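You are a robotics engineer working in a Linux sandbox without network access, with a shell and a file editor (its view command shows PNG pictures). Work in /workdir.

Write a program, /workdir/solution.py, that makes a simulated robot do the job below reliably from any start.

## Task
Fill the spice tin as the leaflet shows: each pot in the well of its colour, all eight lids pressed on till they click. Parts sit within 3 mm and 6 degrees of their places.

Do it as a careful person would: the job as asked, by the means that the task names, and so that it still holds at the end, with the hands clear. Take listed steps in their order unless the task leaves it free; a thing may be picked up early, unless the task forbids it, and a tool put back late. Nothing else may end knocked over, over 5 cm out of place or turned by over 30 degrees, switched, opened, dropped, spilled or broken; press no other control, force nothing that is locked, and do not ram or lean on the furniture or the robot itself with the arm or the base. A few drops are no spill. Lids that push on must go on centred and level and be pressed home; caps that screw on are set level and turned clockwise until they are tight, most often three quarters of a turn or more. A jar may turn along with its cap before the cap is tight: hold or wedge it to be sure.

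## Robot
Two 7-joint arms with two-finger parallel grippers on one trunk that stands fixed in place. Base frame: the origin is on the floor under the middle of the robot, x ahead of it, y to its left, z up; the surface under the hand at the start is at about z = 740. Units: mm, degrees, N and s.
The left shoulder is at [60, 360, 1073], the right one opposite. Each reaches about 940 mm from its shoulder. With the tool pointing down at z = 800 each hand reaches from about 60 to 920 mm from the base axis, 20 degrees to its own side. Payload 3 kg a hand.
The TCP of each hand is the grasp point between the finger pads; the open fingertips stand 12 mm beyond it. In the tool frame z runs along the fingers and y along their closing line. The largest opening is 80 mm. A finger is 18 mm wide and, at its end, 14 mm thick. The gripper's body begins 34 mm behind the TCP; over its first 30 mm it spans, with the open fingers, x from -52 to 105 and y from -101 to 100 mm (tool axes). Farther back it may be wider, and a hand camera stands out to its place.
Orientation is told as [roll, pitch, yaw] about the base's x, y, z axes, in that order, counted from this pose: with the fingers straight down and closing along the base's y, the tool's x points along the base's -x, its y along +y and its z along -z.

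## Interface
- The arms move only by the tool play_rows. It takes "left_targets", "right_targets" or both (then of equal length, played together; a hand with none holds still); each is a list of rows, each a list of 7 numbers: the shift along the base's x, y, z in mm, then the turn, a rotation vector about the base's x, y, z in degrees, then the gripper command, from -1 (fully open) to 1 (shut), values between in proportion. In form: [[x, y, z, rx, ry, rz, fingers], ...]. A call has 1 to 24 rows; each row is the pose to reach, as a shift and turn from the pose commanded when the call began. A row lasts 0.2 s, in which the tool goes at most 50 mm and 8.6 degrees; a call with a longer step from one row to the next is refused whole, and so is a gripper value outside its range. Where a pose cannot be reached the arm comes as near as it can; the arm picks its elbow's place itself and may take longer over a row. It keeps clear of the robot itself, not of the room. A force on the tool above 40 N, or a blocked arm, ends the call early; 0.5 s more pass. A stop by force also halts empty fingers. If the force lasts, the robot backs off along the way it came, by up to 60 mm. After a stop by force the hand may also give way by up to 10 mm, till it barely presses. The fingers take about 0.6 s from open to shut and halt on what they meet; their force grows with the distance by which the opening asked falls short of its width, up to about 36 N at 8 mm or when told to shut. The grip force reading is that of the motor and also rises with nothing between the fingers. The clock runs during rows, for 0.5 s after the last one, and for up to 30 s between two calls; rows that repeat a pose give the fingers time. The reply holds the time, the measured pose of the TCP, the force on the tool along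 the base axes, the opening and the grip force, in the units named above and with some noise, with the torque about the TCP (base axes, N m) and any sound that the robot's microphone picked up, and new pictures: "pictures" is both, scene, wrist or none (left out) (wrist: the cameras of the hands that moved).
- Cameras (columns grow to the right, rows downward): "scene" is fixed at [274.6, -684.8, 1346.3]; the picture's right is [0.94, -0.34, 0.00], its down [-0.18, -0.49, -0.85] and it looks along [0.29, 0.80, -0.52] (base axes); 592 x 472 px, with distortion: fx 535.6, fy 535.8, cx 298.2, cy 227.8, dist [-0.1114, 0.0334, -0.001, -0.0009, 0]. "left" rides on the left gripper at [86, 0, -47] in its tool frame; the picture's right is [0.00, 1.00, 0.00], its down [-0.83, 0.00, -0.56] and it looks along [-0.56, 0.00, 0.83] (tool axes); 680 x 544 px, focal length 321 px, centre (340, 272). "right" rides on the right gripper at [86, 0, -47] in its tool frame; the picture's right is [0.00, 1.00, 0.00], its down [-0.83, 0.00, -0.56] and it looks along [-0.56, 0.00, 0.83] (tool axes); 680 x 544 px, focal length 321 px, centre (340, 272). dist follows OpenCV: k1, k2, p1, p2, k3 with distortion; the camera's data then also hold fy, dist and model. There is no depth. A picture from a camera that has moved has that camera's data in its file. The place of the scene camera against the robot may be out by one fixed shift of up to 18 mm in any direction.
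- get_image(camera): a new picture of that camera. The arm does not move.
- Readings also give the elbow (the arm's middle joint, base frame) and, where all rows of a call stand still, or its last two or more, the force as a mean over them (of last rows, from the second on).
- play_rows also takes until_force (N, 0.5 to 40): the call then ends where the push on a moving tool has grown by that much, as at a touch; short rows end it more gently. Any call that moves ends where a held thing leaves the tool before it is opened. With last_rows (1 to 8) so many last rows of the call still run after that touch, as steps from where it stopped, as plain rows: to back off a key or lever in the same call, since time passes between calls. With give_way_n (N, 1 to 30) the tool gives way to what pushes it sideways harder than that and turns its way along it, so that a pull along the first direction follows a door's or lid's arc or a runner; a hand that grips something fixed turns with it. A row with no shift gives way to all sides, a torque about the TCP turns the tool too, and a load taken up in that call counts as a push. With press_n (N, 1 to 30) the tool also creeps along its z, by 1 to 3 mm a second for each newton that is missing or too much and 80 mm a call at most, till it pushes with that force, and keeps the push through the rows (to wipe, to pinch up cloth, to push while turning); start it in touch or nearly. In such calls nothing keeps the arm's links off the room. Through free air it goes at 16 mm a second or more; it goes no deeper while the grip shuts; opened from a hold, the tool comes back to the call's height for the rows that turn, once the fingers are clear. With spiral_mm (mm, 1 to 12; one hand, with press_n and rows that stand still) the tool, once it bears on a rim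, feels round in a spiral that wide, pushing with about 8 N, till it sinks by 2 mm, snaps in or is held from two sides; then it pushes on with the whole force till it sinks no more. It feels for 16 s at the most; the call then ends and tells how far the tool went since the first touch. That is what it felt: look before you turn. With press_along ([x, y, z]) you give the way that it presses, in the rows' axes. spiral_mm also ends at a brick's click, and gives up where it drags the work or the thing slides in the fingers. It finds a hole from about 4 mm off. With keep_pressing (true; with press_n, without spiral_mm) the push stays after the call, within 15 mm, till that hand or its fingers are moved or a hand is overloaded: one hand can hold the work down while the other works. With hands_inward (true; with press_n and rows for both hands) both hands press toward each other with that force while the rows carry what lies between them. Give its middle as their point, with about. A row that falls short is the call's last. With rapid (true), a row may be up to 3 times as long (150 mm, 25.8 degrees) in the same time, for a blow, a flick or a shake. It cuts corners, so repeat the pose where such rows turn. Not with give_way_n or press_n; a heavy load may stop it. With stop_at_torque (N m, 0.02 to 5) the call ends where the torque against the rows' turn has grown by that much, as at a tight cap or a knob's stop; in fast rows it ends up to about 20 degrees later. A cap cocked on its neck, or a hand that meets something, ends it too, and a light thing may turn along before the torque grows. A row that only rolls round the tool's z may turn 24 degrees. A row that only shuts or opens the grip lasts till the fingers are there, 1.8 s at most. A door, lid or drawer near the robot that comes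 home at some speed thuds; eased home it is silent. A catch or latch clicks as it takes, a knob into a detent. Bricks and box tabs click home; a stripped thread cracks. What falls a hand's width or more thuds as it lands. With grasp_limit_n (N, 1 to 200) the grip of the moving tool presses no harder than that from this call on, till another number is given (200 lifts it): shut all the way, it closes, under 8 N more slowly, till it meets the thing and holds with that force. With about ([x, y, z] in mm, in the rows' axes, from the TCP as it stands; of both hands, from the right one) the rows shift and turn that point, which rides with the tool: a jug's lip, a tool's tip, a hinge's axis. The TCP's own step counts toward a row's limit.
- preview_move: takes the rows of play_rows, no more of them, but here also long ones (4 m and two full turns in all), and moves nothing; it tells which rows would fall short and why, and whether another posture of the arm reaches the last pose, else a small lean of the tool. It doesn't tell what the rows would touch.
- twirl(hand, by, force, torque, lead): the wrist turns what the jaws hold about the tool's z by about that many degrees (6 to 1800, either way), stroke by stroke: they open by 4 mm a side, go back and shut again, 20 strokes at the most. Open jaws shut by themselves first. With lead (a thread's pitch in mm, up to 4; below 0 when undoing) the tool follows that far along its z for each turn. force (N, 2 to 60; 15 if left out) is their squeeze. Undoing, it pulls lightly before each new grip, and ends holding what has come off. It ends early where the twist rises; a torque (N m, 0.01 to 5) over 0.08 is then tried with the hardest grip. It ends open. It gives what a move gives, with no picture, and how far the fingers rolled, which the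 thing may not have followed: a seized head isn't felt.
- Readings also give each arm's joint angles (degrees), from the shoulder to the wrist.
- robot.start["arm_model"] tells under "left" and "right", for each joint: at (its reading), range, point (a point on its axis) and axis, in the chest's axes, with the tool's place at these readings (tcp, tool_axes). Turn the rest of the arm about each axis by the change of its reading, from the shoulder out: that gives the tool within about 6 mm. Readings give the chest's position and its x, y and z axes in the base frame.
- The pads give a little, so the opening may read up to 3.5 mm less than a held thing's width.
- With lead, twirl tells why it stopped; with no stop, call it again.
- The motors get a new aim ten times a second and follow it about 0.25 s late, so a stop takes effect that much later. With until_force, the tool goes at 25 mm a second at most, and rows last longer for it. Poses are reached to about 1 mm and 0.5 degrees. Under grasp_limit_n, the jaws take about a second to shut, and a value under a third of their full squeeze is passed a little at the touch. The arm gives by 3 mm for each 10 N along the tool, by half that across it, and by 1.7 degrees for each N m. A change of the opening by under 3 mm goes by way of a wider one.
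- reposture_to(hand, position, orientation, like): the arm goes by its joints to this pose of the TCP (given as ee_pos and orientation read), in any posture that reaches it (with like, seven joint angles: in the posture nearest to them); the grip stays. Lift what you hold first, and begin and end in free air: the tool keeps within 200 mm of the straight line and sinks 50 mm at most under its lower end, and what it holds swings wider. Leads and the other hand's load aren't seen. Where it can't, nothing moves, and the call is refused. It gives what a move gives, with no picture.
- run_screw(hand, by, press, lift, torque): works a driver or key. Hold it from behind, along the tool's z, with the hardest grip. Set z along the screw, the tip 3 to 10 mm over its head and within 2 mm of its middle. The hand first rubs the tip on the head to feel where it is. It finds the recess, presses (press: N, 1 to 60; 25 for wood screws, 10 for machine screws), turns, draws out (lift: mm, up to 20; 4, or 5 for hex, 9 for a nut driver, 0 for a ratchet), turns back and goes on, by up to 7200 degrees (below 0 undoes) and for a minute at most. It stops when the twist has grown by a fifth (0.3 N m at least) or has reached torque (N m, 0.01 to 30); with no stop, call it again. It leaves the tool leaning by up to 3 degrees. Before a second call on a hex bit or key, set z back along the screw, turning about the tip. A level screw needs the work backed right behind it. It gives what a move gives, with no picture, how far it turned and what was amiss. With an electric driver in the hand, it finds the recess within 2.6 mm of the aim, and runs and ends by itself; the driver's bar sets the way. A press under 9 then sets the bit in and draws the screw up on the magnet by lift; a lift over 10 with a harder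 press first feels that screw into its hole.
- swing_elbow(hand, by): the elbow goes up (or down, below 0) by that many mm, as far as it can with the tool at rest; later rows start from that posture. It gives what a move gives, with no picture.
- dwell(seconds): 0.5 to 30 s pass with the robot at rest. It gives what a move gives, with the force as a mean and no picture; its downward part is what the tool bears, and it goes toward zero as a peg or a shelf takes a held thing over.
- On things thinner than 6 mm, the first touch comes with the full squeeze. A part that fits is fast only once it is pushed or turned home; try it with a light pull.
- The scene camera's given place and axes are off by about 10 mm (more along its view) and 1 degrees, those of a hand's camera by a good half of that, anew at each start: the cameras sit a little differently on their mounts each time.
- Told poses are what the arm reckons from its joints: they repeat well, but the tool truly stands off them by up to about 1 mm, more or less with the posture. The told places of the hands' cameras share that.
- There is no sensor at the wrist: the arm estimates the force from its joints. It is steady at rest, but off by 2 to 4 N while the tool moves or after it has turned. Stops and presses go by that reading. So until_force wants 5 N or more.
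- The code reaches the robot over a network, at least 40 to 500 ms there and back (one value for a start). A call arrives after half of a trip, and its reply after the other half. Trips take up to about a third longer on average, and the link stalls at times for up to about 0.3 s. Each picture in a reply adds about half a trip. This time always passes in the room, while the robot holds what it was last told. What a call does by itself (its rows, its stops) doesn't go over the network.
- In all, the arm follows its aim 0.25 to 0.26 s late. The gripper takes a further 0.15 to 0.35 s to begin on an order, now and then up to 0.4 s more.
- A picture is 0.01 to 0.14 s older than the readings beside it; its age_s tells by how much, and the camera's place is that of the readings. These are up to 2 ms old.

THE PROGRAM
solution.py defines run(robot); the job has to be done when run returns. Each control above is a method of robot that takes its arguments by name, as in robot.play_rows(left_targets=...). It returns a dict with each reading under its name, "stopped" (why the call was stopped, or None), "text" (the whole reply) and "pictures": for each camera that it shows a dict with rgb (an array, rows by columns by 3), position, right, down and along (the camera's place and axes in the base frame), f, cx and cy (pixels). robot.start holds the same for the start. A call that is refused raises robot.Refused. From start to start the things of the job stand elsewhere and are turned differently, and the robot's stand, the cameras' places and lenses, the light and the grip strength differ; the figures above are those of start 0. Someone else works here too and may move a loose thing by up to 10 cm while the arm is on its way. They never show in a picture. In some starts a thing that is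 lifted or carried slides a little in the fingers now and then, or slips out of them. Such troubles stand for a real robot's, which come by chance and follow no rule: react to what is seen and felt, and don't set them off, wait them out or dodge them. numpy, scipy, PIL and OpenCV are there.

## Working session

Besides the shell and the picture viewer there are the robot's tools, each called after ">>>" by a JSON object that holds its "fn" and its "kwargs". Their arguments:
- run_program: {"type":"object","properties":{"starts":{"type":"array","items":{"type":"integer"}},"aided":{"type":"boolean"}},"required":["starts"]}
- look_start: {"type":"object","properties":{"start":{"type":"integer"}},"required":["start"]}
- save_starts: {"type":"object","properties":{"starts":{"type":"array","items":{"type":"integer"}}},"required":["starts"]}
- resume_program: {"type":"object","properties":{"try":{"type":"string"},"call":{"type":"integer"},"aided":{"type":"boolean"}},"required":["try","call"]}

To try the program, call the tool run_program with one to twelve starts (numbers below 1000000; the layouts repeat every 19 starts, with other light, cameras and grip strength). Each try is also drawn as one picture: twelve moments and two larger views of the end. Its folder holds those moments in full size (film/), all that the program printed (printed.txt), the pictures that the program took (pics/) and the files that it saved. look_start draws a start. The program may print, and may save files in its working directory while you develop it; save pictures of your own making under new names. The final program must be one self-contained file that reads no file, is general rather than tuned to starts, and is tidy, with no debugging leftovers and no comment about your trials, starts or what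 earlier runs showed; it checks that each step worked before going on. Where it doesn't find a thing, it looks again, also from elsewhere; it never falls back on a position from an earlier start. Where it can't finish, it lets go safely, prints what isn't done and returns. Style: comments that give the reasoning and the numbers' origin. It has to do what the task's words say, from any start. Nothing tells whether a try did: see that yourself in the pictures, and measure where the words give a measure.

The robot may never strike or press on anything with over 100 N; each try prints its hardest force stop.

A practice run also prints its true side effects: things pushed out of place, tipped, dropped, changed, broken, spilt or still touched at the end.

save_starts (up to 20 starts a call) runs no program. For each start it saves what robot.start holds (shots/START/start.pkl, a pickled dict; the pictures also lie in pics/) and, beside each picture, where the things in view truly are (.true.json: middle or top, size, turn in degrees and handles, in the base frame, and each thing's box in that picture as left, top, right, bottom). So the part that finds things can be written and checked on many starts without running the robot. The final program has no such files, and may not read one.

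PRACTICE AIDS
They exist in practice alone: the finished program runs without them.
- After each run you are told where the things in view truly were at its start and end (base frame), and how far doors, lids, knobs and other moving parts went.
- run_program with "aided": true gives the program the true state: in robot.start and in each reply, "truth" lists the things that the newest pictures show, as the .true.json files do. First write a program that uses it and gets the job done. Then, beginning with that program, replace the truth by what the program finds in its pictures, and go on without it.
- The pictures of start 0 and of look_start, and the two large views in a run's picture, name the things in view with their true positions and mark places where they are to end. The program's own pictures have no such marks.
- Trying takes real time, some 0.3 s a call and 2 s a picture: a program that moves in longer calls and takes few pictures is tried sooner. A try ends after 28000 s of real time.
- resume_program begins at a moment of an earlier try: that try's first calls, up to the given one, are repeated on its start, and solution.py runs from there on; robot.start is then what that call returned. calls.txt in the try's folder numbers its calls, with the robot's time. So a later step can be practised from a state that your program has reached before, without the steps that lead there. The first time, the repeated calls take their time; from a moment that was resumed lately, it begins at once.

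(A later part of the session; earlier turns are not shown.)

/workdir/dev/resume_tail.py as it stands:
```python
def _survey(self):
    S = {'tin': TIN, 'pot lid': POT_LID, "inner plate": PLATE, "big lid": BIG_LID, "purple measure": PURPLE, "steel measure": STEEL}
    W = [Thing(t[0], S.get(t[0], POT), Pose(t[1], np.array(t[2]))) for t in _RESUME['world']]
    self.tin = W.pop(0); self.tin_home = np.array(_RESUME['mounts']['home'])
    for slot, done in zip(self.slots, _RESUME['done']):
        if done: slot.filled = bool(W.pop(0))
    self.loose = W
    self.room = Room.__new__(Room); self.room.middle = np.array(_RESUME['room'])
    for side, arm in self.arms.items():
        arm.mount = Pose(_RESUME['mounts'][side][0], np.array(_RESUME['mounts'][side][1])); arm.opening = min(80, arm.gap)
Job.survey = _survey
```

View /tmp/a.png

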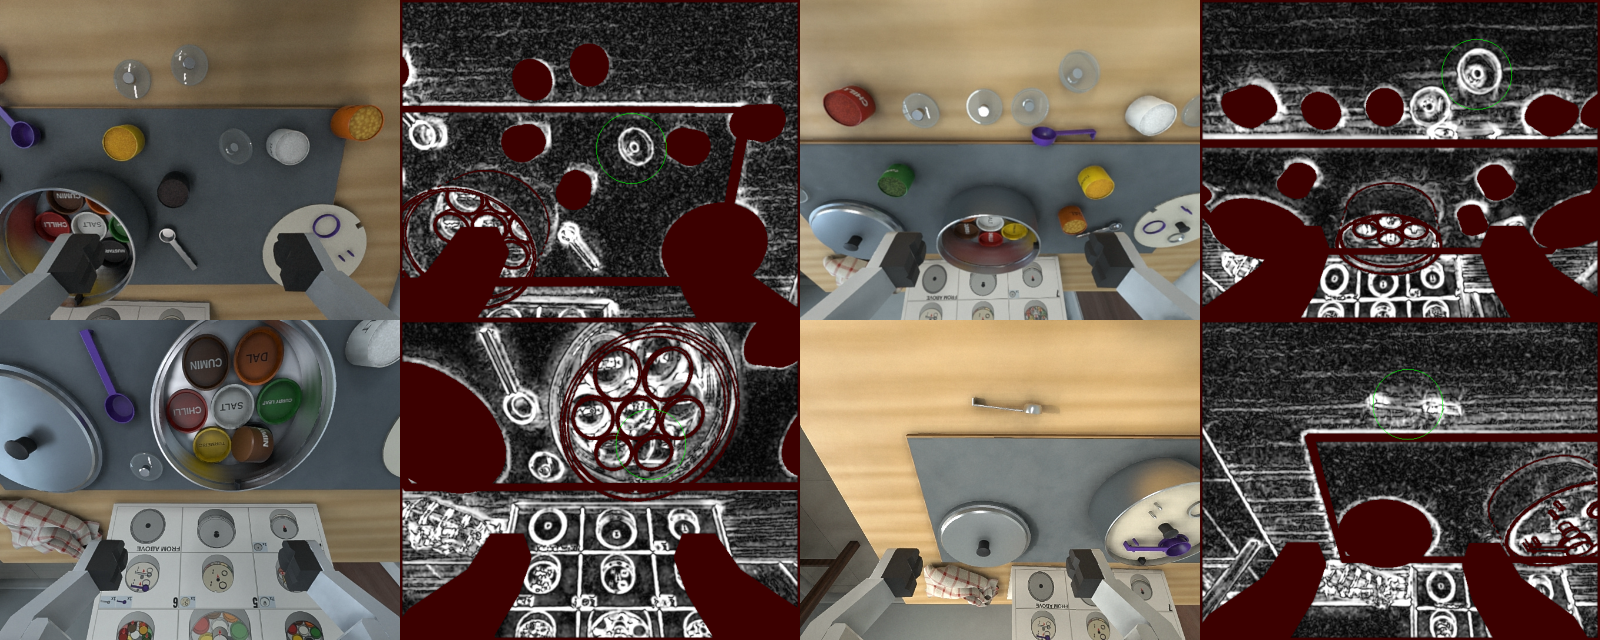

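```bash
cd /workdir && cat build.sh && wc -l src/* && cat src/a_model.py src/b_vision.py
```

```text
#!/bin/sh
cd /workdir; cat src/[a-z]_*.py > dev/sol.py
if [ "$1" = final ]; then cp dev/sol.py solution.py; else cat dev/sol.py dev/debug_tail.py > solution.py; fi
if [ "$1" = resume ]; then shift; python3 dev/mkresume.py "$@" >> solution.py; cat dev/resume_tail.py >> solution.py; fi
python3 -m py_compile solution.py
  229 src/a_model.py
  204 src/b_vision.py
  274 src/c_find.py
  229 src/d_plan.py
  115 src/e_arm.py
  565 src/f_job.py
 1616 total
"""Fill the spice tin: seven pots, their lids, the inner plate, two measures, the big lid.

Every part is described by a few upright tubes. That one description gives the outline that
is fitted to the hand cameras' pictures, tells what hides what, and is the obstacle that the
grasp planner keeps the hand off. Units: mm, degrees, N.
"""
import contextlib
import copy
import itertools

import cv2
import numpy as np
from scipy.optimize import least_squares, linear_sum_assignment
from scipy.spatial.transform import Rotation

# ------------------------------------------------------------------------------ geometry

X, Y, Z = np.eye(3)


def unit(v):
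    return v / np.maximum(np.linalg.norm(v, axis=-1, keepdims=True), 1e-9)


def dot(a, b):
    return (a * b).sum(-1)


def turn(vector):
    """The rotation matrix of a rotation vector in degrees."""
    return Rotation.from_rotvec(vector, degrees=True).as_matrix()


def turn_vector(matrix):
    return Rotation.from_matrix(matrix).as_rotvec(degrees=True)


def heading(v):
    return np.degrees(np.arctan2(v[1], v[0]))


def towards(angle):
    """The level unit vector of a heading (or of an array of them)."""
    a = np.radians(angle)
    return np.stack([np.cos(a), np.sin(a), 0 * a], axis=-1)


def wrap(angle):
    return (angle + 180) % 360 - 180


def apart(a, b):
    """The distance of two points as seen from above."""
    return np.hypot(a[0] - b[0], a[1] - b[1])


class Pose:
    def __init__(self, p=(0, 0, 0), R=np.eye(3)):
        self.p, self.R = np.array(p, float), R

    def __matmul__(self, other):
        return Pose(self.apply(other.p), self.R @ other.R)

    def apply(self, points):
        return np.asarray(points) @ self.R.T + self.p

    def local(self, points):
        return (np.asarray(points) - self.p) @ self.R

    def inverse(self):
        return Pose(-self.p @ self.R, self.R.T)

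    def shifted(self, by):
        return Pose(self.p + by, self.R)

    def at_height(self, z):
        return self.shifted((z - self.p[2]) * Z)

    @property
    def tilt(self):
        return np.degrees(np.arccos(np.clip(self.R[2, 2], -1, 1)))

    @property
    def yaw(self):
        """The turn about the vertical that is left when the tilt is taken out."""
        R = self.R
        return heading((R[0, 0] + R[1, 1], R[1, 0] - R[0, 1]))


def upright(p, yaw=0.0):
    return Pose(p, turn(yaw * Z))


# ----------------------------------------------------------------------------- the parts
# Sizes are measured by triangulation in calibrated hand-camera pictures. A part's origin is
# the middle of its foot (of the bowl's foot for a measure), with z up.

TABLE = 740.0
BOARD = TABLE + 12          # top of the grey board on which most parts lie


def tube(outer, bottom, top, inner=0.0, at=(0, 0)):
    return at[0], at[1], inner, outer, bottom, top


class Shape:
    """Tubes are solid and show edges, blocks are only solid, lines are only edges.

    The first tube is the part's body. If that is of glass, it hides nothing from below.
    """

    def __init__(self, tubes=(), blocks=(), lines=(), glass=False):
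        self.glass = glass
        self.tubes, self.blocks = np.reshape(tubes, (-1, 6)), np.reshape(blocks, (-1, 6))
        self.solids = np.r_[self.tubes, self.blocks]
        points, tangents = [], []
        for x, y, inner, outer, bottom, top in tubes:
            for r, z in ((outer, top), (outer, bottom), (inner, top)):
                angles = np.linspace(0, 360, int(10 * np.sqrt(r)), endpoint=False)
                points.append((x, y, z) + r * towards(angles))
                tangents.append(towards(angles + 90))
        for a, b in np.reshape(lines, (-1, 2, 3)):
            count = max(3, int(np.linalg.norm(b - a) / 2))
            points.append(np.linspace(a, b, count + 2)[1:-1])
            tangents.append(np.tile(unit(b - a), (count, 1)))
        self.points, self.tangents = np.vstack(points), np.vstack(tangents)
        self.radius = np.hypot(*self.points[:, :2].T).max()
        self.height = self.points[:, 2].max()
        self.round = not self.solids[:, :2].any()
        self.large = self.radius > 90

    def edges(self, eye):
        """Edge points and their directions, with the flanks that the tubes show to this eye."""
        tall = self.tubes[self.tubes[:, 5] - self.tubes[:, 4] > 9]
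        centre, radius = tall[:, :2], tall[:, 3:4]
        sight = eye[:2] - centre
        cosine = np.minimum(radius / np.linalg.norm(sight, axis=1, keepdims=True), 1)
        foot = centre + radius * cosine * unit(sight)
        side = radius * np.sqrt(1 - cosine ** 2) * unit(sight)[:, ::-1] * (1, -1)
        flanks = [np.c_[foot + sign * side, tall[:, 4] * (1 - k) + tall[:, 5] * k][cosine[:, 0] < 0.8]
                  for sign in (-1, 1) for k in (0.2, 0.4, 0.6, 0.8)]
        flanks = np.vstack(flanks)
        return np.r_[self.points, flanks], np.r_[self.tangents, np.tile(Z, (len(flanks), 1))]

    def hides(self, points, eye):
        """Which of the points lie behind one of the solids, seen from the eye."""
        x, y, inner, outer, bottom, top = self.solids[int(self.glass and eye[2] < 0):].T[:, :, None]
        skin = 0.3                                  # a solid must not hide its own edges
        dx, dy, dz = (eye - points).T + 1e-6
        px, py = points[:, 0] - x, points[:, 1] - y
        ends = np.sort([(bottom + skin - points[:, 2]) / dz, (top - skin - points[:, 2]) / dz], 0)
        ends = np.clip(ends, 0, 1)
        nearest = np.clip(-(px * dx + py * dy) / (dx * dx + dy * dy), *ends)
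        closest = np.hypot(px + nearest * dx, py + nearest * dy)
        farthest = np.hypot(px + ends * dx, py + ends * dy).max(0)
        return ((ends[1] > ends[0]) & (closest < outer - skin) & (farthest > inner + skin)).any(0)


def measure_shape(radius, floor, height):
    """A tapered bowl with a flat handle, 10 wide, that ends in a foot 88 from the bowl's middle along x."""
    return Shape([tube(radius, height - 0.1, height, radius - 1.45), tube(floor, 0, 1.5)],
                 [tube(radius - 0.5, 2, height, radius - 1.45)]
                 + [tube(5, height - 2.5, height, at=(x, 0)) for x in np.linspace(radius + 4, 83, 13)],
                 [((radius, y, height), (88, y, height)) for y in (-5, 5)]
                 + [((88, y, 0), (88, y, height)) for y in (-5, 5)] + [((88, -5, height), (88, 5, height))])


# The wells' places, as on the leaflet; the tin's key points along its y.
WELLS = {"salt": np.zeros(3)}
WELLS.update({name: 64 * towards(angle) for name, angle in (
    ("chilli", 0), ("turmeric", 60), ("mustard", 120), ("curry leaf", 180), ("dal", 240), ("cumin", 300))})
WELL_FLOOR, LEDGE, BIG_LID_SEAT, RIM = 4.0, 62.0, 67.0, 76.0       # above the tin's foot
LID_SEAT, PLATE_TOP = 32.0, 3.6                                     # above a pot's, the plate's
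PURPLE_RING, STEEL_RING = (-36, 42), (-36, -42)

TIN = Shape([tube(99.7, 0, RIM, 96.9), tube(97, LEDGE - 3, LEDGE, 93.3)]
            + [tube(29.9, WELL_FLOOR, 14.1, 27.2, at) for at in WELLS.values()],
            [tube(6, LEDGE, 74, at=(0, 93))])
TIN_WALL = Shape(TIN.tubes[:1])
POT = Shape([tube(24.7, 1.6, 37.9, 23.2), tube(23.2, 30, 35.3)], [tube(24.7, 1.6, 35)])
POT_LID = Shape([tube(27.5, 0.4, 8.5), tube(6.8, 9, 20.6), tube(8.5, 20.6, 22.9), tube(7.1, 21, 24.1)], glass=True)
PLATE = Shape([tube(95.8, 0, PLATE_TOP), tube(8.6, PLATE_TOP, 16), tube(11, 16, 20.5),
               tube(23.6, PLATE_TOP, 7.8, 20.8, PURPLE_RING), tube(18.1, PLATE_TOP, 7.7, 15.4, STEEL_RING)]
              + [tube(2.5, PLATE_TOP, 16.5, at=(38, y + side)) for y in (-42, 42) for side in (-9.2, 9.2)],
              lines=[((x, 86, PLATE_TOP), (x, 95, PLATE_TOP)) for x in (-6, 6)])
PURPLE, STEEL = measure_shape(20, 14.7, 14.9), measure_shape(14.1, 9.8, 11.1)
BIG_LID = Shape([tube(102.4, 0, 12.3), tube(93.8, 12.3, 19.5), tube(90.8, 17, 22.2),
                 tube(11.9, 22.2, 39), tube(15, 39, 45)])


class Thing:
    def __init__(self, name, shape, pose):
        self.name, self.shape, self.pose = name, shape, pose

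    def at(self, pose):
        twin = copy.copy(self)
        twin.pose = pose
        return twin

    @property
    def middle(self):
        return self.pose.apply(self.shape.height / 2 * Z)

    @property
    def points(self):
        return self.pose.apply(self.shape.points)

    @property
    def fallen(self):
        return self.pose.tilt > 50


# ------------------------------------------------------------------------------ the hand
# Hand poses use the frame in which the orientation readings are zero: z runs from the
# fingertips up to the wrist, y along the closing line, and the camera stands out along -x.

FINGERTIP = 12.0


def slab(x0, x1, y0, y1, z):
    return [(x0, y0, z), (x1, y0, z), (x1, y1, z), (x0, y1, z)]


def finger_pieces(gap):
    """Each piece is the hull of a lower and an upper rectangle."""
    levels = [slab(-9, 9, 0, 14, -FINGERTIP), slab(-9, 9, 0, 15.5, 6),
              slab(-10.5, 10.5, 5, 26.5, 21), slab(-10.5, 10.5, 0, 26.5, 34)]
    finger = np.array([a + b for a, b in zip(levels, levels[1:])]) + gap / 2 * Y
    return np.r_[finger, finger * (1, -1, 1)]


# -------------------------------------------------------------------------------- vision

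CAMERA_AXES = turn(-34.2 * Y) @ np.array([Y, X, -Z]).T      # right, down, along in the hand
NOMINAL_MOUNT = Pose((-86, 0, 47), CAMERA_AXES)


def sample(image, pixels):
    pixels = np.asarray(pixels, np.float32)
    grid = pixels.reshape(-1, pixels.shape[-2], 2)
    values = cv2.remap(image, grid, None, cv2.INTER_LINEAR, borderMode=cv2.BORDER_REPLICATE)
    return values.reshape(pixels.shape[:-1] + image.shape[2:])


def edge_field(image):
    """Cosine and sine of twice the gradient's angle, fading where there is only grain.

    Faint edges (glass) thus count as much as strong ones, and clutter averages to zero.
    """
    gx, gy = (cv2.Sobel(image, cv2.CV_32F, *order) / 8 for order in ((1, 0), (0, 1)))
    xx, yy, xy = (cv2.transform(a * b, np.ones((1, 3))) for a, b in ((gx, gx), (gy, gy), (gx, gy)))
    return np.dstack([xx - yy, 2 * xy]) / (xx + yy + 8)[..., None]


class View:
    """One hand-camera picture with the place from which it was taken."""

    def __init__(self, picture, tcp, gap, mount):
        self.rgb = picture["rgb"]
        self.image = cv2.GaussianBlur(self.rgb.astype(np.float32), (0, 0), 0.6)
        self.field = edge_field(self.image)
        self.focal = picture["f"]
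        self.centre = np.array([picture["cx"], picture["cy"]]) - 0.5
        # The picture's axes are told more finely than the hand's orientation.
        axes = turn(turn_vector(np.transpose([picture[key] for key in ("right", "down", "along")])))
        self.hand, self.gap = Pose(tcp, axes @ CAMERA_AXES.T), gap
        self.set_mount(mount)

    def set_mount(self, mount):
        self.camera = self.hand @ mount
        self.free = np.zeros(self.rgb.shape[:2], np.uint8)
        self.free[1:-1, 1:-1] = 1
        palm = np.array(slab(-20, 20, -101, 101, 34) + slab(-20, 20, -101, 101, 50))
        self.blank(self.hand.apply([*finger_pieces(self.gap), palm]))
        self.free = cv2.erode(self.free, np.ones((7, 7)))

    def blank(self, pieces):
        """Disregard what lies within the outlines of these sets of points."""
        for piece in pieces:
            cv2.fillConvexPoly(self.free, cv2.convexHull(np.int32(self.project(piece))), 0)

    def project(self, points):
        q = self.camera.local(points)
        return q[..., :2] / np.maximum(q[..., 2:], 1) * self.focal + self.centre

    def shows(self, points, others=()):
        """Which points are in the picture, clear of the fingers and of the other things."""
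        seen = sample(self.free, self.project(points)) > 0
        for other in others:
            if seen.any():
                seen[seen] = ~other.shape.hides(other.pose.local(points[seen]), other.pose.local(self.camera.p))
        return seen

    def without(self, things, pieces=()):
        """A copy that is blind along these things' edges, so that they cannot pass for another's."""
        twin = copy.copy(self)
        twin.free = self.free.copy()
        twin.blank(piece for piece in pieces if self.camera.local(piece)[:, 2].min() > 20)
        for thing in things:
            points, tangents = outline(thing, self, things)
            strokes = self.project(thing.pose.apply(points[:, None] + tangents[:, None] * [[-2.5], [2.5]]))
            cv2.polylines(twin.free, list(np.int32(strokes.round())), False, 0, 2)
        return twin

    def blurred(self, sigma):
        """A copy whose edges are felt from this many pixels away, with the wood's grain taken out."""
        twin, free = copy.copy(self), np.float32(self.free)[..., None]
        grain = cv2.blur(self.field * free, (51, 51)) / (cv2.blur(free, (51, 51))[..., None] + 0.01)
        twin.field = cv2.GaussianBlur((self.field - grain) * free, (0, 0), sigma)
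        return twin

    def normals(self, points, tangents):
        """Where edge points fall in the picture, and the direction across the edge there."""
        pixels = self.project(points)
        return pixels, unit(self.project(points + 0.1 * tangents) - pixels)[..., ::-1] * (1, -1)

    def edginess(self, points, tangents):
        """From 1 where the picture has an edge along the tangent to -1 where it runs across."""
        pixels, normals = self.normals(points, tangents)
        field, nx, ny = sample(self.field, pixels), normals[..., 0], normals[..., 1]
        return field[..., 0] * (nx * nx - ny * ny) + field[..., 1] * 2 * nx * ny

    def nearest_edges(self, pixels, normals, width):
        """Signed distance along each normal to a strong edge near by, and how sure that is."""
        steps = np.arange(-width - 1, width + 1.1, 0.5)
        profile = sample(self.image, pixels[:, None] + normals[:, None] * steps[:, None])
        slope = np.linalg.norm(profile[:, 2:] - profile[:, :-2], axis=2)
        before, here, after, steps = slope[:, :-2], slope[:, 1:-1], slope[:, 2:], steps[2:-2]
        sure = ((here >= before) & (here > after)) * here ** 2 / (here ** 2 + 36)
        best = np.arange(len(pixels)), np.argmax(sure * here ** 0.3 / (1 + (steps / width) ** 2), 1)
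        bend = np.minimum(before - 2 * here + after, -1e-3)[best]
        return steps[best[1]] + 0.25 * (before - after)[best] / bend, sure[best]

    def from_above(self, corner, size, z, step=1.0):
        """The picture laid flat on the level z (rows along x), and where it is valid."""
        K = np.array([[self.focal, 0, self.centre[0]], [0, self.focal, self.centre[1]], Z])
        H = K @ self.camera.R.T @ np.c_[step * Y, step * X, (*corner, z) - self.camera.p]
        flat = [cv2.warpPerspective(image, H, (size[1], size[0]), flags=cv2.WARP_INVERSE_MAP | 1)
                for image in (self.image, self.free)]
        depth = H[2, 0] * np.arange(size[1]) + H[2, 1] * np.arange(size[0])[:, None] + H[2, 2]
        return flat[0], (flat[1] > 0) & (depth > 0)


def outline(thing, view, others=()):
    """The thing's edge points and tangents that this view shows, in the thing's frame."""
    points, tangents = thing.shape.edges(thing.pose.local(view.camera.p))
    seen = view.shows(thing.pose.apply(points), [thing, *others])
    return points[seen], tangents[seen]


def support(thing, views, others=()):
    """How well the pictures bear out the thing's outline: about 0.7 if true, 0 by chance."""
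    total, count = 0.0, 30              # so a few lucky points prove nothing
    for view in views:
        points, tangents = outline(thing, view, others)
        if len(points):
            total += view.edginess(thing.pose.apply(points), tangents @ thing.pose.R.T).sum()
            count += len(points)
    return total / count


def best_of(thing, poses, views, others=()):
    """The thing at that one of many poses, all near its present one, that fits the views best."""
    R, p = np.array([pose.R.T for pose in poses]), np.array([pose.p for pose in poses])
    total = np.zeros(len(poses))
    for view in views:
        points, tangents = outline(thing, view, others)
        if len(points):
            total += view.edginess(points @ R + p[:, None], tangents @ R).sum(1)
    return thing.at(poses[np.argmax(total)])


# How far a fit may be expected to move a thing: mm along, then degrees about x, y and z.
FLAT = (10, 10, 0, 0, 0, 10)
FREE = (10, 10, 10, 15, 15, 15)


def fit(thing, views, others=(), freedom=FREE, widths=(4, 3, 2, 1.5, 1.5), axes=np.eye(3)):
    """The thing moved so that its outline lies on the pictures' edges (robust Gauss-Newton).

    Edges are sought within each of the widths (pixels) in turn; freedom counts in the axes.
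    """
    scale = np.kron(np.eye(2), axes) * np.r_[freedom[:3], np.radians(freedom[3:])]
    moved = np.zeros(6)
    for width in widths:
        pivot = thing.middle
        rows = []
        for view in views:
            points, tangents = outline(thing, view, others)
            if not len(points):
                continue
            points = thing.pose.apply(points)
            pixels, normals = view.normals(points, tangents @ thing.pose.R.T)
            q = view.camera.local(points)
            # Pixels that an edge moves along its normal for each mm that its point moves.
            gain = np.c_[normals, -(normals * q[:, :2]).sum(1) / q[:, 2]] * view.focal / q[:, 2:]
            gain = gain @ view.camera.R.T
            rows.append(np.c_[np.c_[gain, np.cross(points - pivot, gain)] @ scale,
                              np.transpose(view.nearest_edges(pixels, normals, width))])
        if not rows:
            break
        rows = np.vstack(rows)
        J, miss, sure, step = rows[:, :6], rows[:, 6], rows[:, 7], np.zeros(6)
        for _ in range(6):
            weighted = J.T * sure / (1 + ((miss - J @ step) / (0.35 * width)) ** 2)
            step = np.linalg.solve(weighted @ J + np.eye(6), weighted @ miss - moved)
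        moved += step
        shift, spin = np.split(scale @ step, 2)
        thing = thing.at(Pose(pivot + shift, turn(np.degrees(spin))) @ thing.pose.shifted(-pivot))
    return thing


# Edges of a wide-open finger (pad, its border with the metal, the metal's outline), measured
# with a camera whose mount was known from a bundle adjustment.
FINGER_EDGES = np.array([
    [(-6.0, 1.0, -11.9), (-6.0, 8.5, -11.9)], [(-8.68, 9.39, -11.6), (-9.03, 9.34, 5.6)],
    [(-8.0, 8.0, 5.8), (8.0, 8.0, 5.8)], [(8.75, 1.0, 5.34), (8.75, 7.6, 5.34)],
    [(-8.77, 14.17, -11.0), (-8.78, 14.48, 5.0)], [(-9.03, 16.27, 6.82), (-10.21, 24.22, 20.55)],
    [(9.03, 8.72, 7.12), (9.9, 15.17, 18.35)]]) + 40 * Y
OPEN_FINGERS = Shape(lines=np.r_[FINGER_EDGES, FINGER_EDGES * (1, -1, 1)])


def find_mount(views):
    """The camera's true pose in the hand, from where its open fingers appear in the views."""
    fixed = [copy.copy(view) for view in views]
    for view in fixed:
        view.camera, view.free = NOMINAL_MOUNT, np.pad(np.ones_like(view.free)[4:-4, 4:-4], 4)
    # A mount is off by some 3 mm across the view and 5 mm along it: search four times as far.
    across, along = np.arange(-13, 13, 0.8), np.arange(-21, 21, 1.5)
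    shifts = [Pose(CAMERA_AXES @ shift) for shift in itertools.product(across, across, along)]
    fingers = best_of(Thing("fingers", OPEN_FINGERS, Pose()), shifts, fixed[:3])
    fingers = fit(fingers, fixed, freedom=(3, 3, 3, 1, 1, 1), widths=(5, 4, 3, 2, 1.5, 1.5))
    return fingers.pose.inverse() @ NOMINAL_MOUNT, support(fingers, fixed)
```

```bash
cd /workdir && cat src/c_find.py
```

```text
# ----------------------------------------------------------------------- finding the parts

# Support of true parts is 0.6 to 0.85; that of a part's outline on a look-alike is under 0.6.
CLEAR, LIKELY, FAINT = 0.7, 0.5, 0.35


def ring_centres(view, radius, z):
    """Where the view shows something like a circle of this radius on the level z, and how well."""
    step = 1.0 if radius < 50 else 2.0
    corner = view.camera.p[:2] - 400 * step ** 0.5          # farther off, the view is too slanting
    flat, valid = view.from_above(corner, (int(800 / step ** 0.5),) * 2, z, step)
    field = edge_field(flat) * valid[..., None]
    half = int(radius / step) + 3
    rows, columns = np.mgrid[-half:half + 1, -half:half + 1]
    ring = np.exp(-(np.hypot(rows, columns) - radius / step) ** 2 / 1.5)
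    angle = 2 * np.arctan2(rows, columns)
    score = sum(cv2.filter2D(field[..., i], -1, wave(angle) * ring / ring.sum(), borderType=cv2.BORDER_CONSTANT)
                for i, wave in enumerate((np.cos, np.sin)))
    peaks = np.argwhere((score == cv2.dilate(score, np.ones((21, 21)))) & (score > 0.2))
    return [(score[tuple(peak)], np.r_[corner + step * peak, z]) for peak in peaks]


def explains(thing, eye, centre):
    """Whether a circle seen from the eye about this centre is just one of the thing's own."""
    tubes = thing.shape.tubes
    axis_points = thing.pose.apply(np.linspace(tubes[:, [0, 1, 4]], tubes[:, [0, 1, 5]], 4))
    return np.linalg.norm(np.cross(axis_points - eye, unit(centre - eye)), axis=-1).min() < 9


def nearest_views(views, point, others=(), count=4):
    """The nearest views, those first in which the point's surroundings are free to see."""
    around = point + 20 * towards(np.arange(0, 360, 45))
    return sorted(views, key=lambda view: np.linalg.norm(view.camera.p - point)
                  - 400 * view.shows(around, others).mean())[:count]


def spun(thing, views, others=()):
    """The thing turned about its own axis to where its outline fits best."""
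    if thing.shape.round:
        return thing
    # A measure across the board's edge (12 high, 88 from the bowl) slopes by up to 9 degrees.
    slopes = (0, -4.5, 4.5, -9, 9) if thing.shape in (PURPLE, STEEL) else (0,)
    turns = Rotation.from_euler("ZY", list(itertools.product(range(360), slopes)), degrees=True)
    return best_of(thing, [thing.pose @ Pose(R=R) for R in turns.as_matrix()], views, others)


def settle(thing, views, others=(), tipped=True):
    """The best fit near the thing's pose, and its support: flat on table or board, else leaning."""
    eye, top = views[0].camera.p, thing.shape.tubes[0, 5] * Z
    sight = thing.pose.apply(top) - eye
    results = []
    for level in (TABLE, BOARD):
        foot = eye + sight * (level + top[2] - eye[2]) / sight[2] - top
        flat = fit(thing.at(upright(foot, thing.pose.yaw)), views, others, FLAT)
        results.append((flat, support(flat, views, others)))
    starts = [thing] if max(value for _, value in results) < CLEAR else []
    if tipped and starts:
        # Try it tipped every way about the circle that was seen, nearer and farther as well.
        shifts = [rise * sight / sight[2] + (dx, dy, 0)
                  for rise in range(-9, 10, 3) for dx in (-1.5, 0, 1.5) for dy in (-1.5, 0, 1.5)]
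        leaning = []
        for tilt, angle in itertools.product((12, 24), range(0, 360, 45)):
            pose = Pose(eye + sight, turn(tilt * towards(angle))) @ upright(-top, thing.pose.yaw)
            leaning.append(best_of(thing.at(pose), [pose.shifted(by) for by in shifts], views, others))
        starts += sorted(leaning, key=lambda start: -support(start, views, others))[:3]
    for start in starts:
        free = fit(start, views, others)
        results.append((free, support(free, views, others) - 0.04))     # freedom alone gains this much
    return max(results, key=lambda result: result[1])


def unexplained(views, spots, count):
    """The few spots about which all the views that see them show the most edges."""
    strengths = []
    for view in views:
        strength = cv2.GaussianBlur((view.blurred(1.5).field ** 2).sum(2), (0, 0), 12)
        strengths.append(np.where(view.shows(spots), np.log(sample(strength, view.project(spots)) + 1e-4), np.nan))
    strengths = np.array(strengths) - np.nanmedian(strengths)
    score, best = np.nansum(strengths, 0) / (np.isfinite(strengths).sum(0) + 1), []
    for _ in range(count):
        best.append(spots[score.argmax()])
        score[apart(spots.T, best[-1]) < 50] = -np.inf
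    return best


def tumbled(shape, spot, views, others):
    """The best fit of the shape in any attitude near the spot, and its support.

    Many random poses each climb toward the views' edges, which are blurred less and less;
    after each round the worse ones drop out.
    """
    chance = np.random.default_rng(0)
    count = 12000 if shape.round else 60000
    some = np.linspace(0, len(shape.points) - 1, 60).astype(int)
    pivot = shape.points.mean(0)
    points, tangents = shape.points[some] - pivot, shape.tangents[some]
    R = Rotation.random(count, chance).as_matrix()
    p = spot + chance.uniform(-1, 1, (count, 3)) * (35, 35, 12)
    blinkered, tries = [view.without(others) for view in views], 1
    for blur, keep in ((5, 600), (5, 300), (4, 150), (3, 80), (2, 40), (1.5, 20)):
        soft = [view.blurred(blur) for view in blinkered]
        value = np.concatenate([sum(view.edginess(points @ R[part].mT + p[part, None], tangents @ R[part].mT).sum(1) for view in soft)
                                for part in np.array_split(np.arange(len(p)), len(p) // 500 + 1)]).reshape(-1, tries)
        best = (np.arange(len(value)) * tries + value.argmax(1))[np.argsort(-value.max(1))[:keep]]
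        winners, tries = [Pose(p[i], R[i]) for i in best], 20
        steps = chance.normal(0, blur / 2, (keep, tries, 6)) * (np.arange(tries) > 0)[:, None]
        shifts, spins = np.split(steps.reshape(-1, 6), 2, axis=1)
        p = np.repeat(p[best], tries, 0) + shifts
        R = np.repeat(R[best], tries, 0) @ turn(np.degrees(spins / np.sqrt(points.var(0).sum() - points.var(0))))
    fits = [fit(Thing("", shape, pose @ Pose(R=flip) @ Pose(-pivot)), blinkered, others)
            for pose in winners for flip in (np.eye(3), turn(180 * X))]
    return max(((thing, support(thing, blinkered, others)) for thing in fits), key=lambda result: result[1])


def search(shapes, views, others=(), farthest=np.inf, levels=((TABLE + BOARD) / 2,)):
    """One thing for each of the shapes, as far as the views show them, none of them an 'other'.

    Each sighting of a shape's main circle is fitted in several views. Clear cases are taken
    at once; the doubtful rest is then also tried tipped, and competes by support.
    """
    wanted, found = list(shapes), []
    sightings = [(value, shape, view.camera.p, centre)
                 for shape in dict.fromkeys(shapes) for view in views for level in levels
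                 for value, centre in ring_centres(view, shape.tubes[0, 3], level + shape.tubes[0, 5])]
    sightings.sort(key=lambda sighting: -sighting[0])

    def take(thing):
        taken = any(np.linalg.norm(thing.middle - old.middle) < 22 for old in (*found, *others) if old.shape is not TIN)
        if thing.shape in wanted and thing.middle[0] < farthest and not taken:
            wanted.remove(thing.shape)
            found.append(thing)

    for tipped in (False, True):
        doubtful = []
        for _, shape, eye, centre in sightings:
            known, tried = [*others, *found], [thing for thing, _ in doubtful if thing.shape is shape]
            if shape not in wanted or len(tried) > 24 or any(explains(old, eye, centre) for old in known):
                continue
            if sum(explains(old, eye, centre) for old in tried) > 1:
                continue
            known = [old for old in known if apart(old.pose.p, centre) < old.shape.radius + shape.radius + 90]
            near = nearest_views(views, centre, known)
            slope = (centre - eye) / (centre - eye)[2]
            poses = [Pose(centre - shape.tubes[0, 5] * Z + rise * slope) for rise in range(-12, 13)]
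            thing = best_of(Thing("", shape, poses[12]), poses, near, known)
            thing, value = settle(spun(thing, near, known), near, known, tipped)
            if value > CLEAR:
                take(thing)
            else:
                doubtful.append((thing, value))
    for thing, value in sorted(doubtful, key=lambda result: -result[1]):
        if value > LIKELY:
            take(thing)
    return found


def simplest(guesses, views, others=()):
    """Of fits with ever more freedom, a later one wins only if it fits clearly better."""
    values = [support(guess, views, others) - 0.07 * rank for rank, guess in enumerate(guesses)]
    return guesses[np.argmax(values)]


def in_the_hand(load, view, others):
    """The load as the view shows it: as it was or slid down, else shifted and swung between the pads."""
    held = load.at(view.hand @ load.pose)
    closing, axis = view.hand.R[:, 1], held.pose.R[:, 2]
    axes = np.c_[np.cross(closing, axis), closing, axis]
    guesses = []
    for shift, swing in ((0, 0), (2, 3), (7, 21)):
        swung = [view.hand @ Pose(R=turn(angle * Y)) @ load.pose for angle in range(-swing, swing + 1, 3)]
        slides = itertools.product(np.arange(-shift, shift + 0.1, 0.5), [-0.5, 0, 0.5], np.arange(-14, 3, 0.5))
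        slides = np.array(list(slides)) @ axes.T
        start = max((best_of(held, [pose.shifted(by) for by in slides], [view], others) for pose in swung),
                    key=lambda guess: support(guess, [view], others))
        guesses.append(fit(start, [view], others, (shift, 0.3, 3, 0.3, swing, 3), (6, 4, 3, 2, 2), axes))
    return simplest(guesses, [view], others)


def in_or_askew(due, views, others):
    """The part that the views show where this one is due, in its seat or askew on it, or None."""
    shifts = list(itertools.product(np.arange(-7, 7.1), np.arange(-7, 7.1), np.arange(0, 13, 1.5)))
    tilts = [0 * Z, *(7 * towards(np.arange(0, 360, 60))), *(15 * towards(np.arange(0, 360, 45)))]
    askew = []
    for tilt in tilts:
        start = due.at(Pose(due.pose.p, turn(tilt * min(1, 40 / due.shape.radius)) @ due.pose.R))
        askew.append(fit(best_of(start, [start.pose.shifted(by) for by in shifts], views, others), views, others))
    flat = fit(due, views, others, (2, 2, 0, 0, 0, 2), (6, 4, 3, 2))
    # An empty seat's circles can lend a measure or a tipped pot a support of 0.45.
    blinkered = [view.without(others) for view in views]
    trials = ((flat, FAINT if due.shape.round else LIKELY),
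              (max(askew, key=lambda guess: support(guess, blinkered, others)), LIKELY))
    guesses = [guess for guess, least in trials if support(guess, blinkered, others) > least]
    return simplest(guesses, views, others) if guesses else None


def colour_of(points, views, others):
    """Median red/green, blue/green and brightness (log scale) of the points in the views."""
    colours = [sample(view.image, view.project(points))[view.shows(points, others)] for view in views]
    red, green, blue = np.log(np.median(np.vstack([*colours, (128, 128, 128)]), 0) + 8)
    return np.array([red - green, blue - green, green / 2])


# Mean colour_of each spice and of each well's floor; light and camera change them by about 0.1.
SPICE_COLOURS = {"salt": (0, 0, 2.6), "chilli": (0.8, -0.15, 2.0), "turmeric": (0.3, -1.15, 2.45),
                 "mustard": (0.1, 0, 1.95), "curry leaf": (-0.2, -0.4, 2.2), "dal": (0.25, -0.8, 2.4),
                 "cumin": (0.15, -0.2, 2.15)}
WELL_COLOURS = {"salt": (0, 0, 2.5), "chilli": (0.55, -0.05, 2.05), "turmeric": (0.2, -1.15, 2.3),
                "mustard": (0, 0, 1.8), "curry leaf": (-0.55, -0.55, 2.2), "dal": (0.55, -0.5, 2.1),
                "cumin": (0.2, -0.1, 2.05)}
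PATCH = 18 * towards(np.arange(0, 360, 10))         # inside a pot's or well's rim, outside a lid's knob


def name_pots(pots, names, views, others):
    """Give each pot one of the names, so that the spices' colours agree best over all."""
    if not pots:
        return
    colours = [colour_of(pot.pose.apply(PATCH + 36.5 * Z), nearest_views(views, pot.middle), others) for pot in pots]
    misfit = [[np.sum((colour - SPICE_COLOURS[name]) ** 2) for name in names] for colour in colours]
    for i, j in zip(*linear_sum_assignment(misfit)):
        pots[i].name = names[j]


def turned_by_colour(tin, views, filled=()):
    """The wells' outline repeats every 60 degrees: take the turn at which their colours agree."""
    def misfit(pose):
        total = 0
        for name, at in WELLS.items():
            z, expected = (41, SPICE_COLOURS[name]) if name in filled else (8, WELL_COLOURS[name])
            total += np.sum((colour_of(pose.apply(at + PATCH + z * Z), views, [Thing("", TIN, pose)]) - expected) ** 2)
        return total
    return tin.at(min((tin.pose @ upright((0, 0, 0), yaw) for yaw in range(0, 360, 60)), key=misfit))


class Room:
    """The board, the wall at the table's left end and the leaflet that leans behind the board."""

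    SIZE = np.array([335, 850])         # of the board, which lies square to the table

    def __init__(self, views, tin):
        corner, size = np.round(tin.pose.p[:2] - (330, 700)), (560, 1400)
        boardlike = np.zeros(size, np.float32)
        for view in views:
            flat, valid = view.from_above(corner, size, BOARD)
            warmth = np.ma.array((flat[..., 0] - flat[..., 2]) / (flat[..., 0] + flat[..., 2] + 1), mask=~valid)
            # Grey board lies just in front of the tin, bare wood at the near end of this window.
            grey, wood = np.ma.median(warmth[165:225, 550:850]), np.ma.median(warmth[:70, 450:950])
            share = (warmth - grey) / (wood - grey)
            boardlike += np.ma.clip(1 - 3 * abs(share), -1, 1).filled(0)
        sums = cv2.boxFilter(boardlike, -1, tuple(self.SIZE[::-1]), anchor=(0, 0), borderType=cv2.BORDER_CONSTANT)
        self.middle = corner + np.unravel_index(np.argmax(sums), size) + self.SIZE / 2

    @property
    def far_corner(self):
        return self.middle + self.SIZE / 2

    def edge_pieces(self):
        """Short boxes that cover the board's edge."""
        corners = np.c_[self.middle + self.SIZE / 2 * [(-1, -1), (1, -1), (1, 1), (-1, 1), (-1, -1)], np.zeros(5)]
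        posts = np.linspace(corners[:-1], corners[1:], 15)[:, :, None] + (slab(-4, 4, -4, 4, TABLE) + slab(-4, 4, -4, 4, BOARD))
        return np.concatenate([posts[:-1], posts[1:]], 2).reshape(-1, 16, 3)

    def off_board(self, points):
        """How far outside the board's outline the points are; negative inside."""
        return (abs(np.asarray(points)[..., :2] - self.middle) - self.SIZE / 2).max(-1)

    def clearance(self, points):
        x, y, z = np.moveaxis(points, -1, 0)
        # The leaflet's foot is at least 15 behind the board, and it leans back by 30 degrees.
        # The table, and with it the free room, ends 175 beyond the board.
        back, left = self.far_corner
        return np.minimum.reduce([z - TABLE, np.maximum(z - BOARD, self.off_board(points) - 2),
                                  back + 15 + 0.57 * (z - TABLE) - x, left + 155 - y])
```

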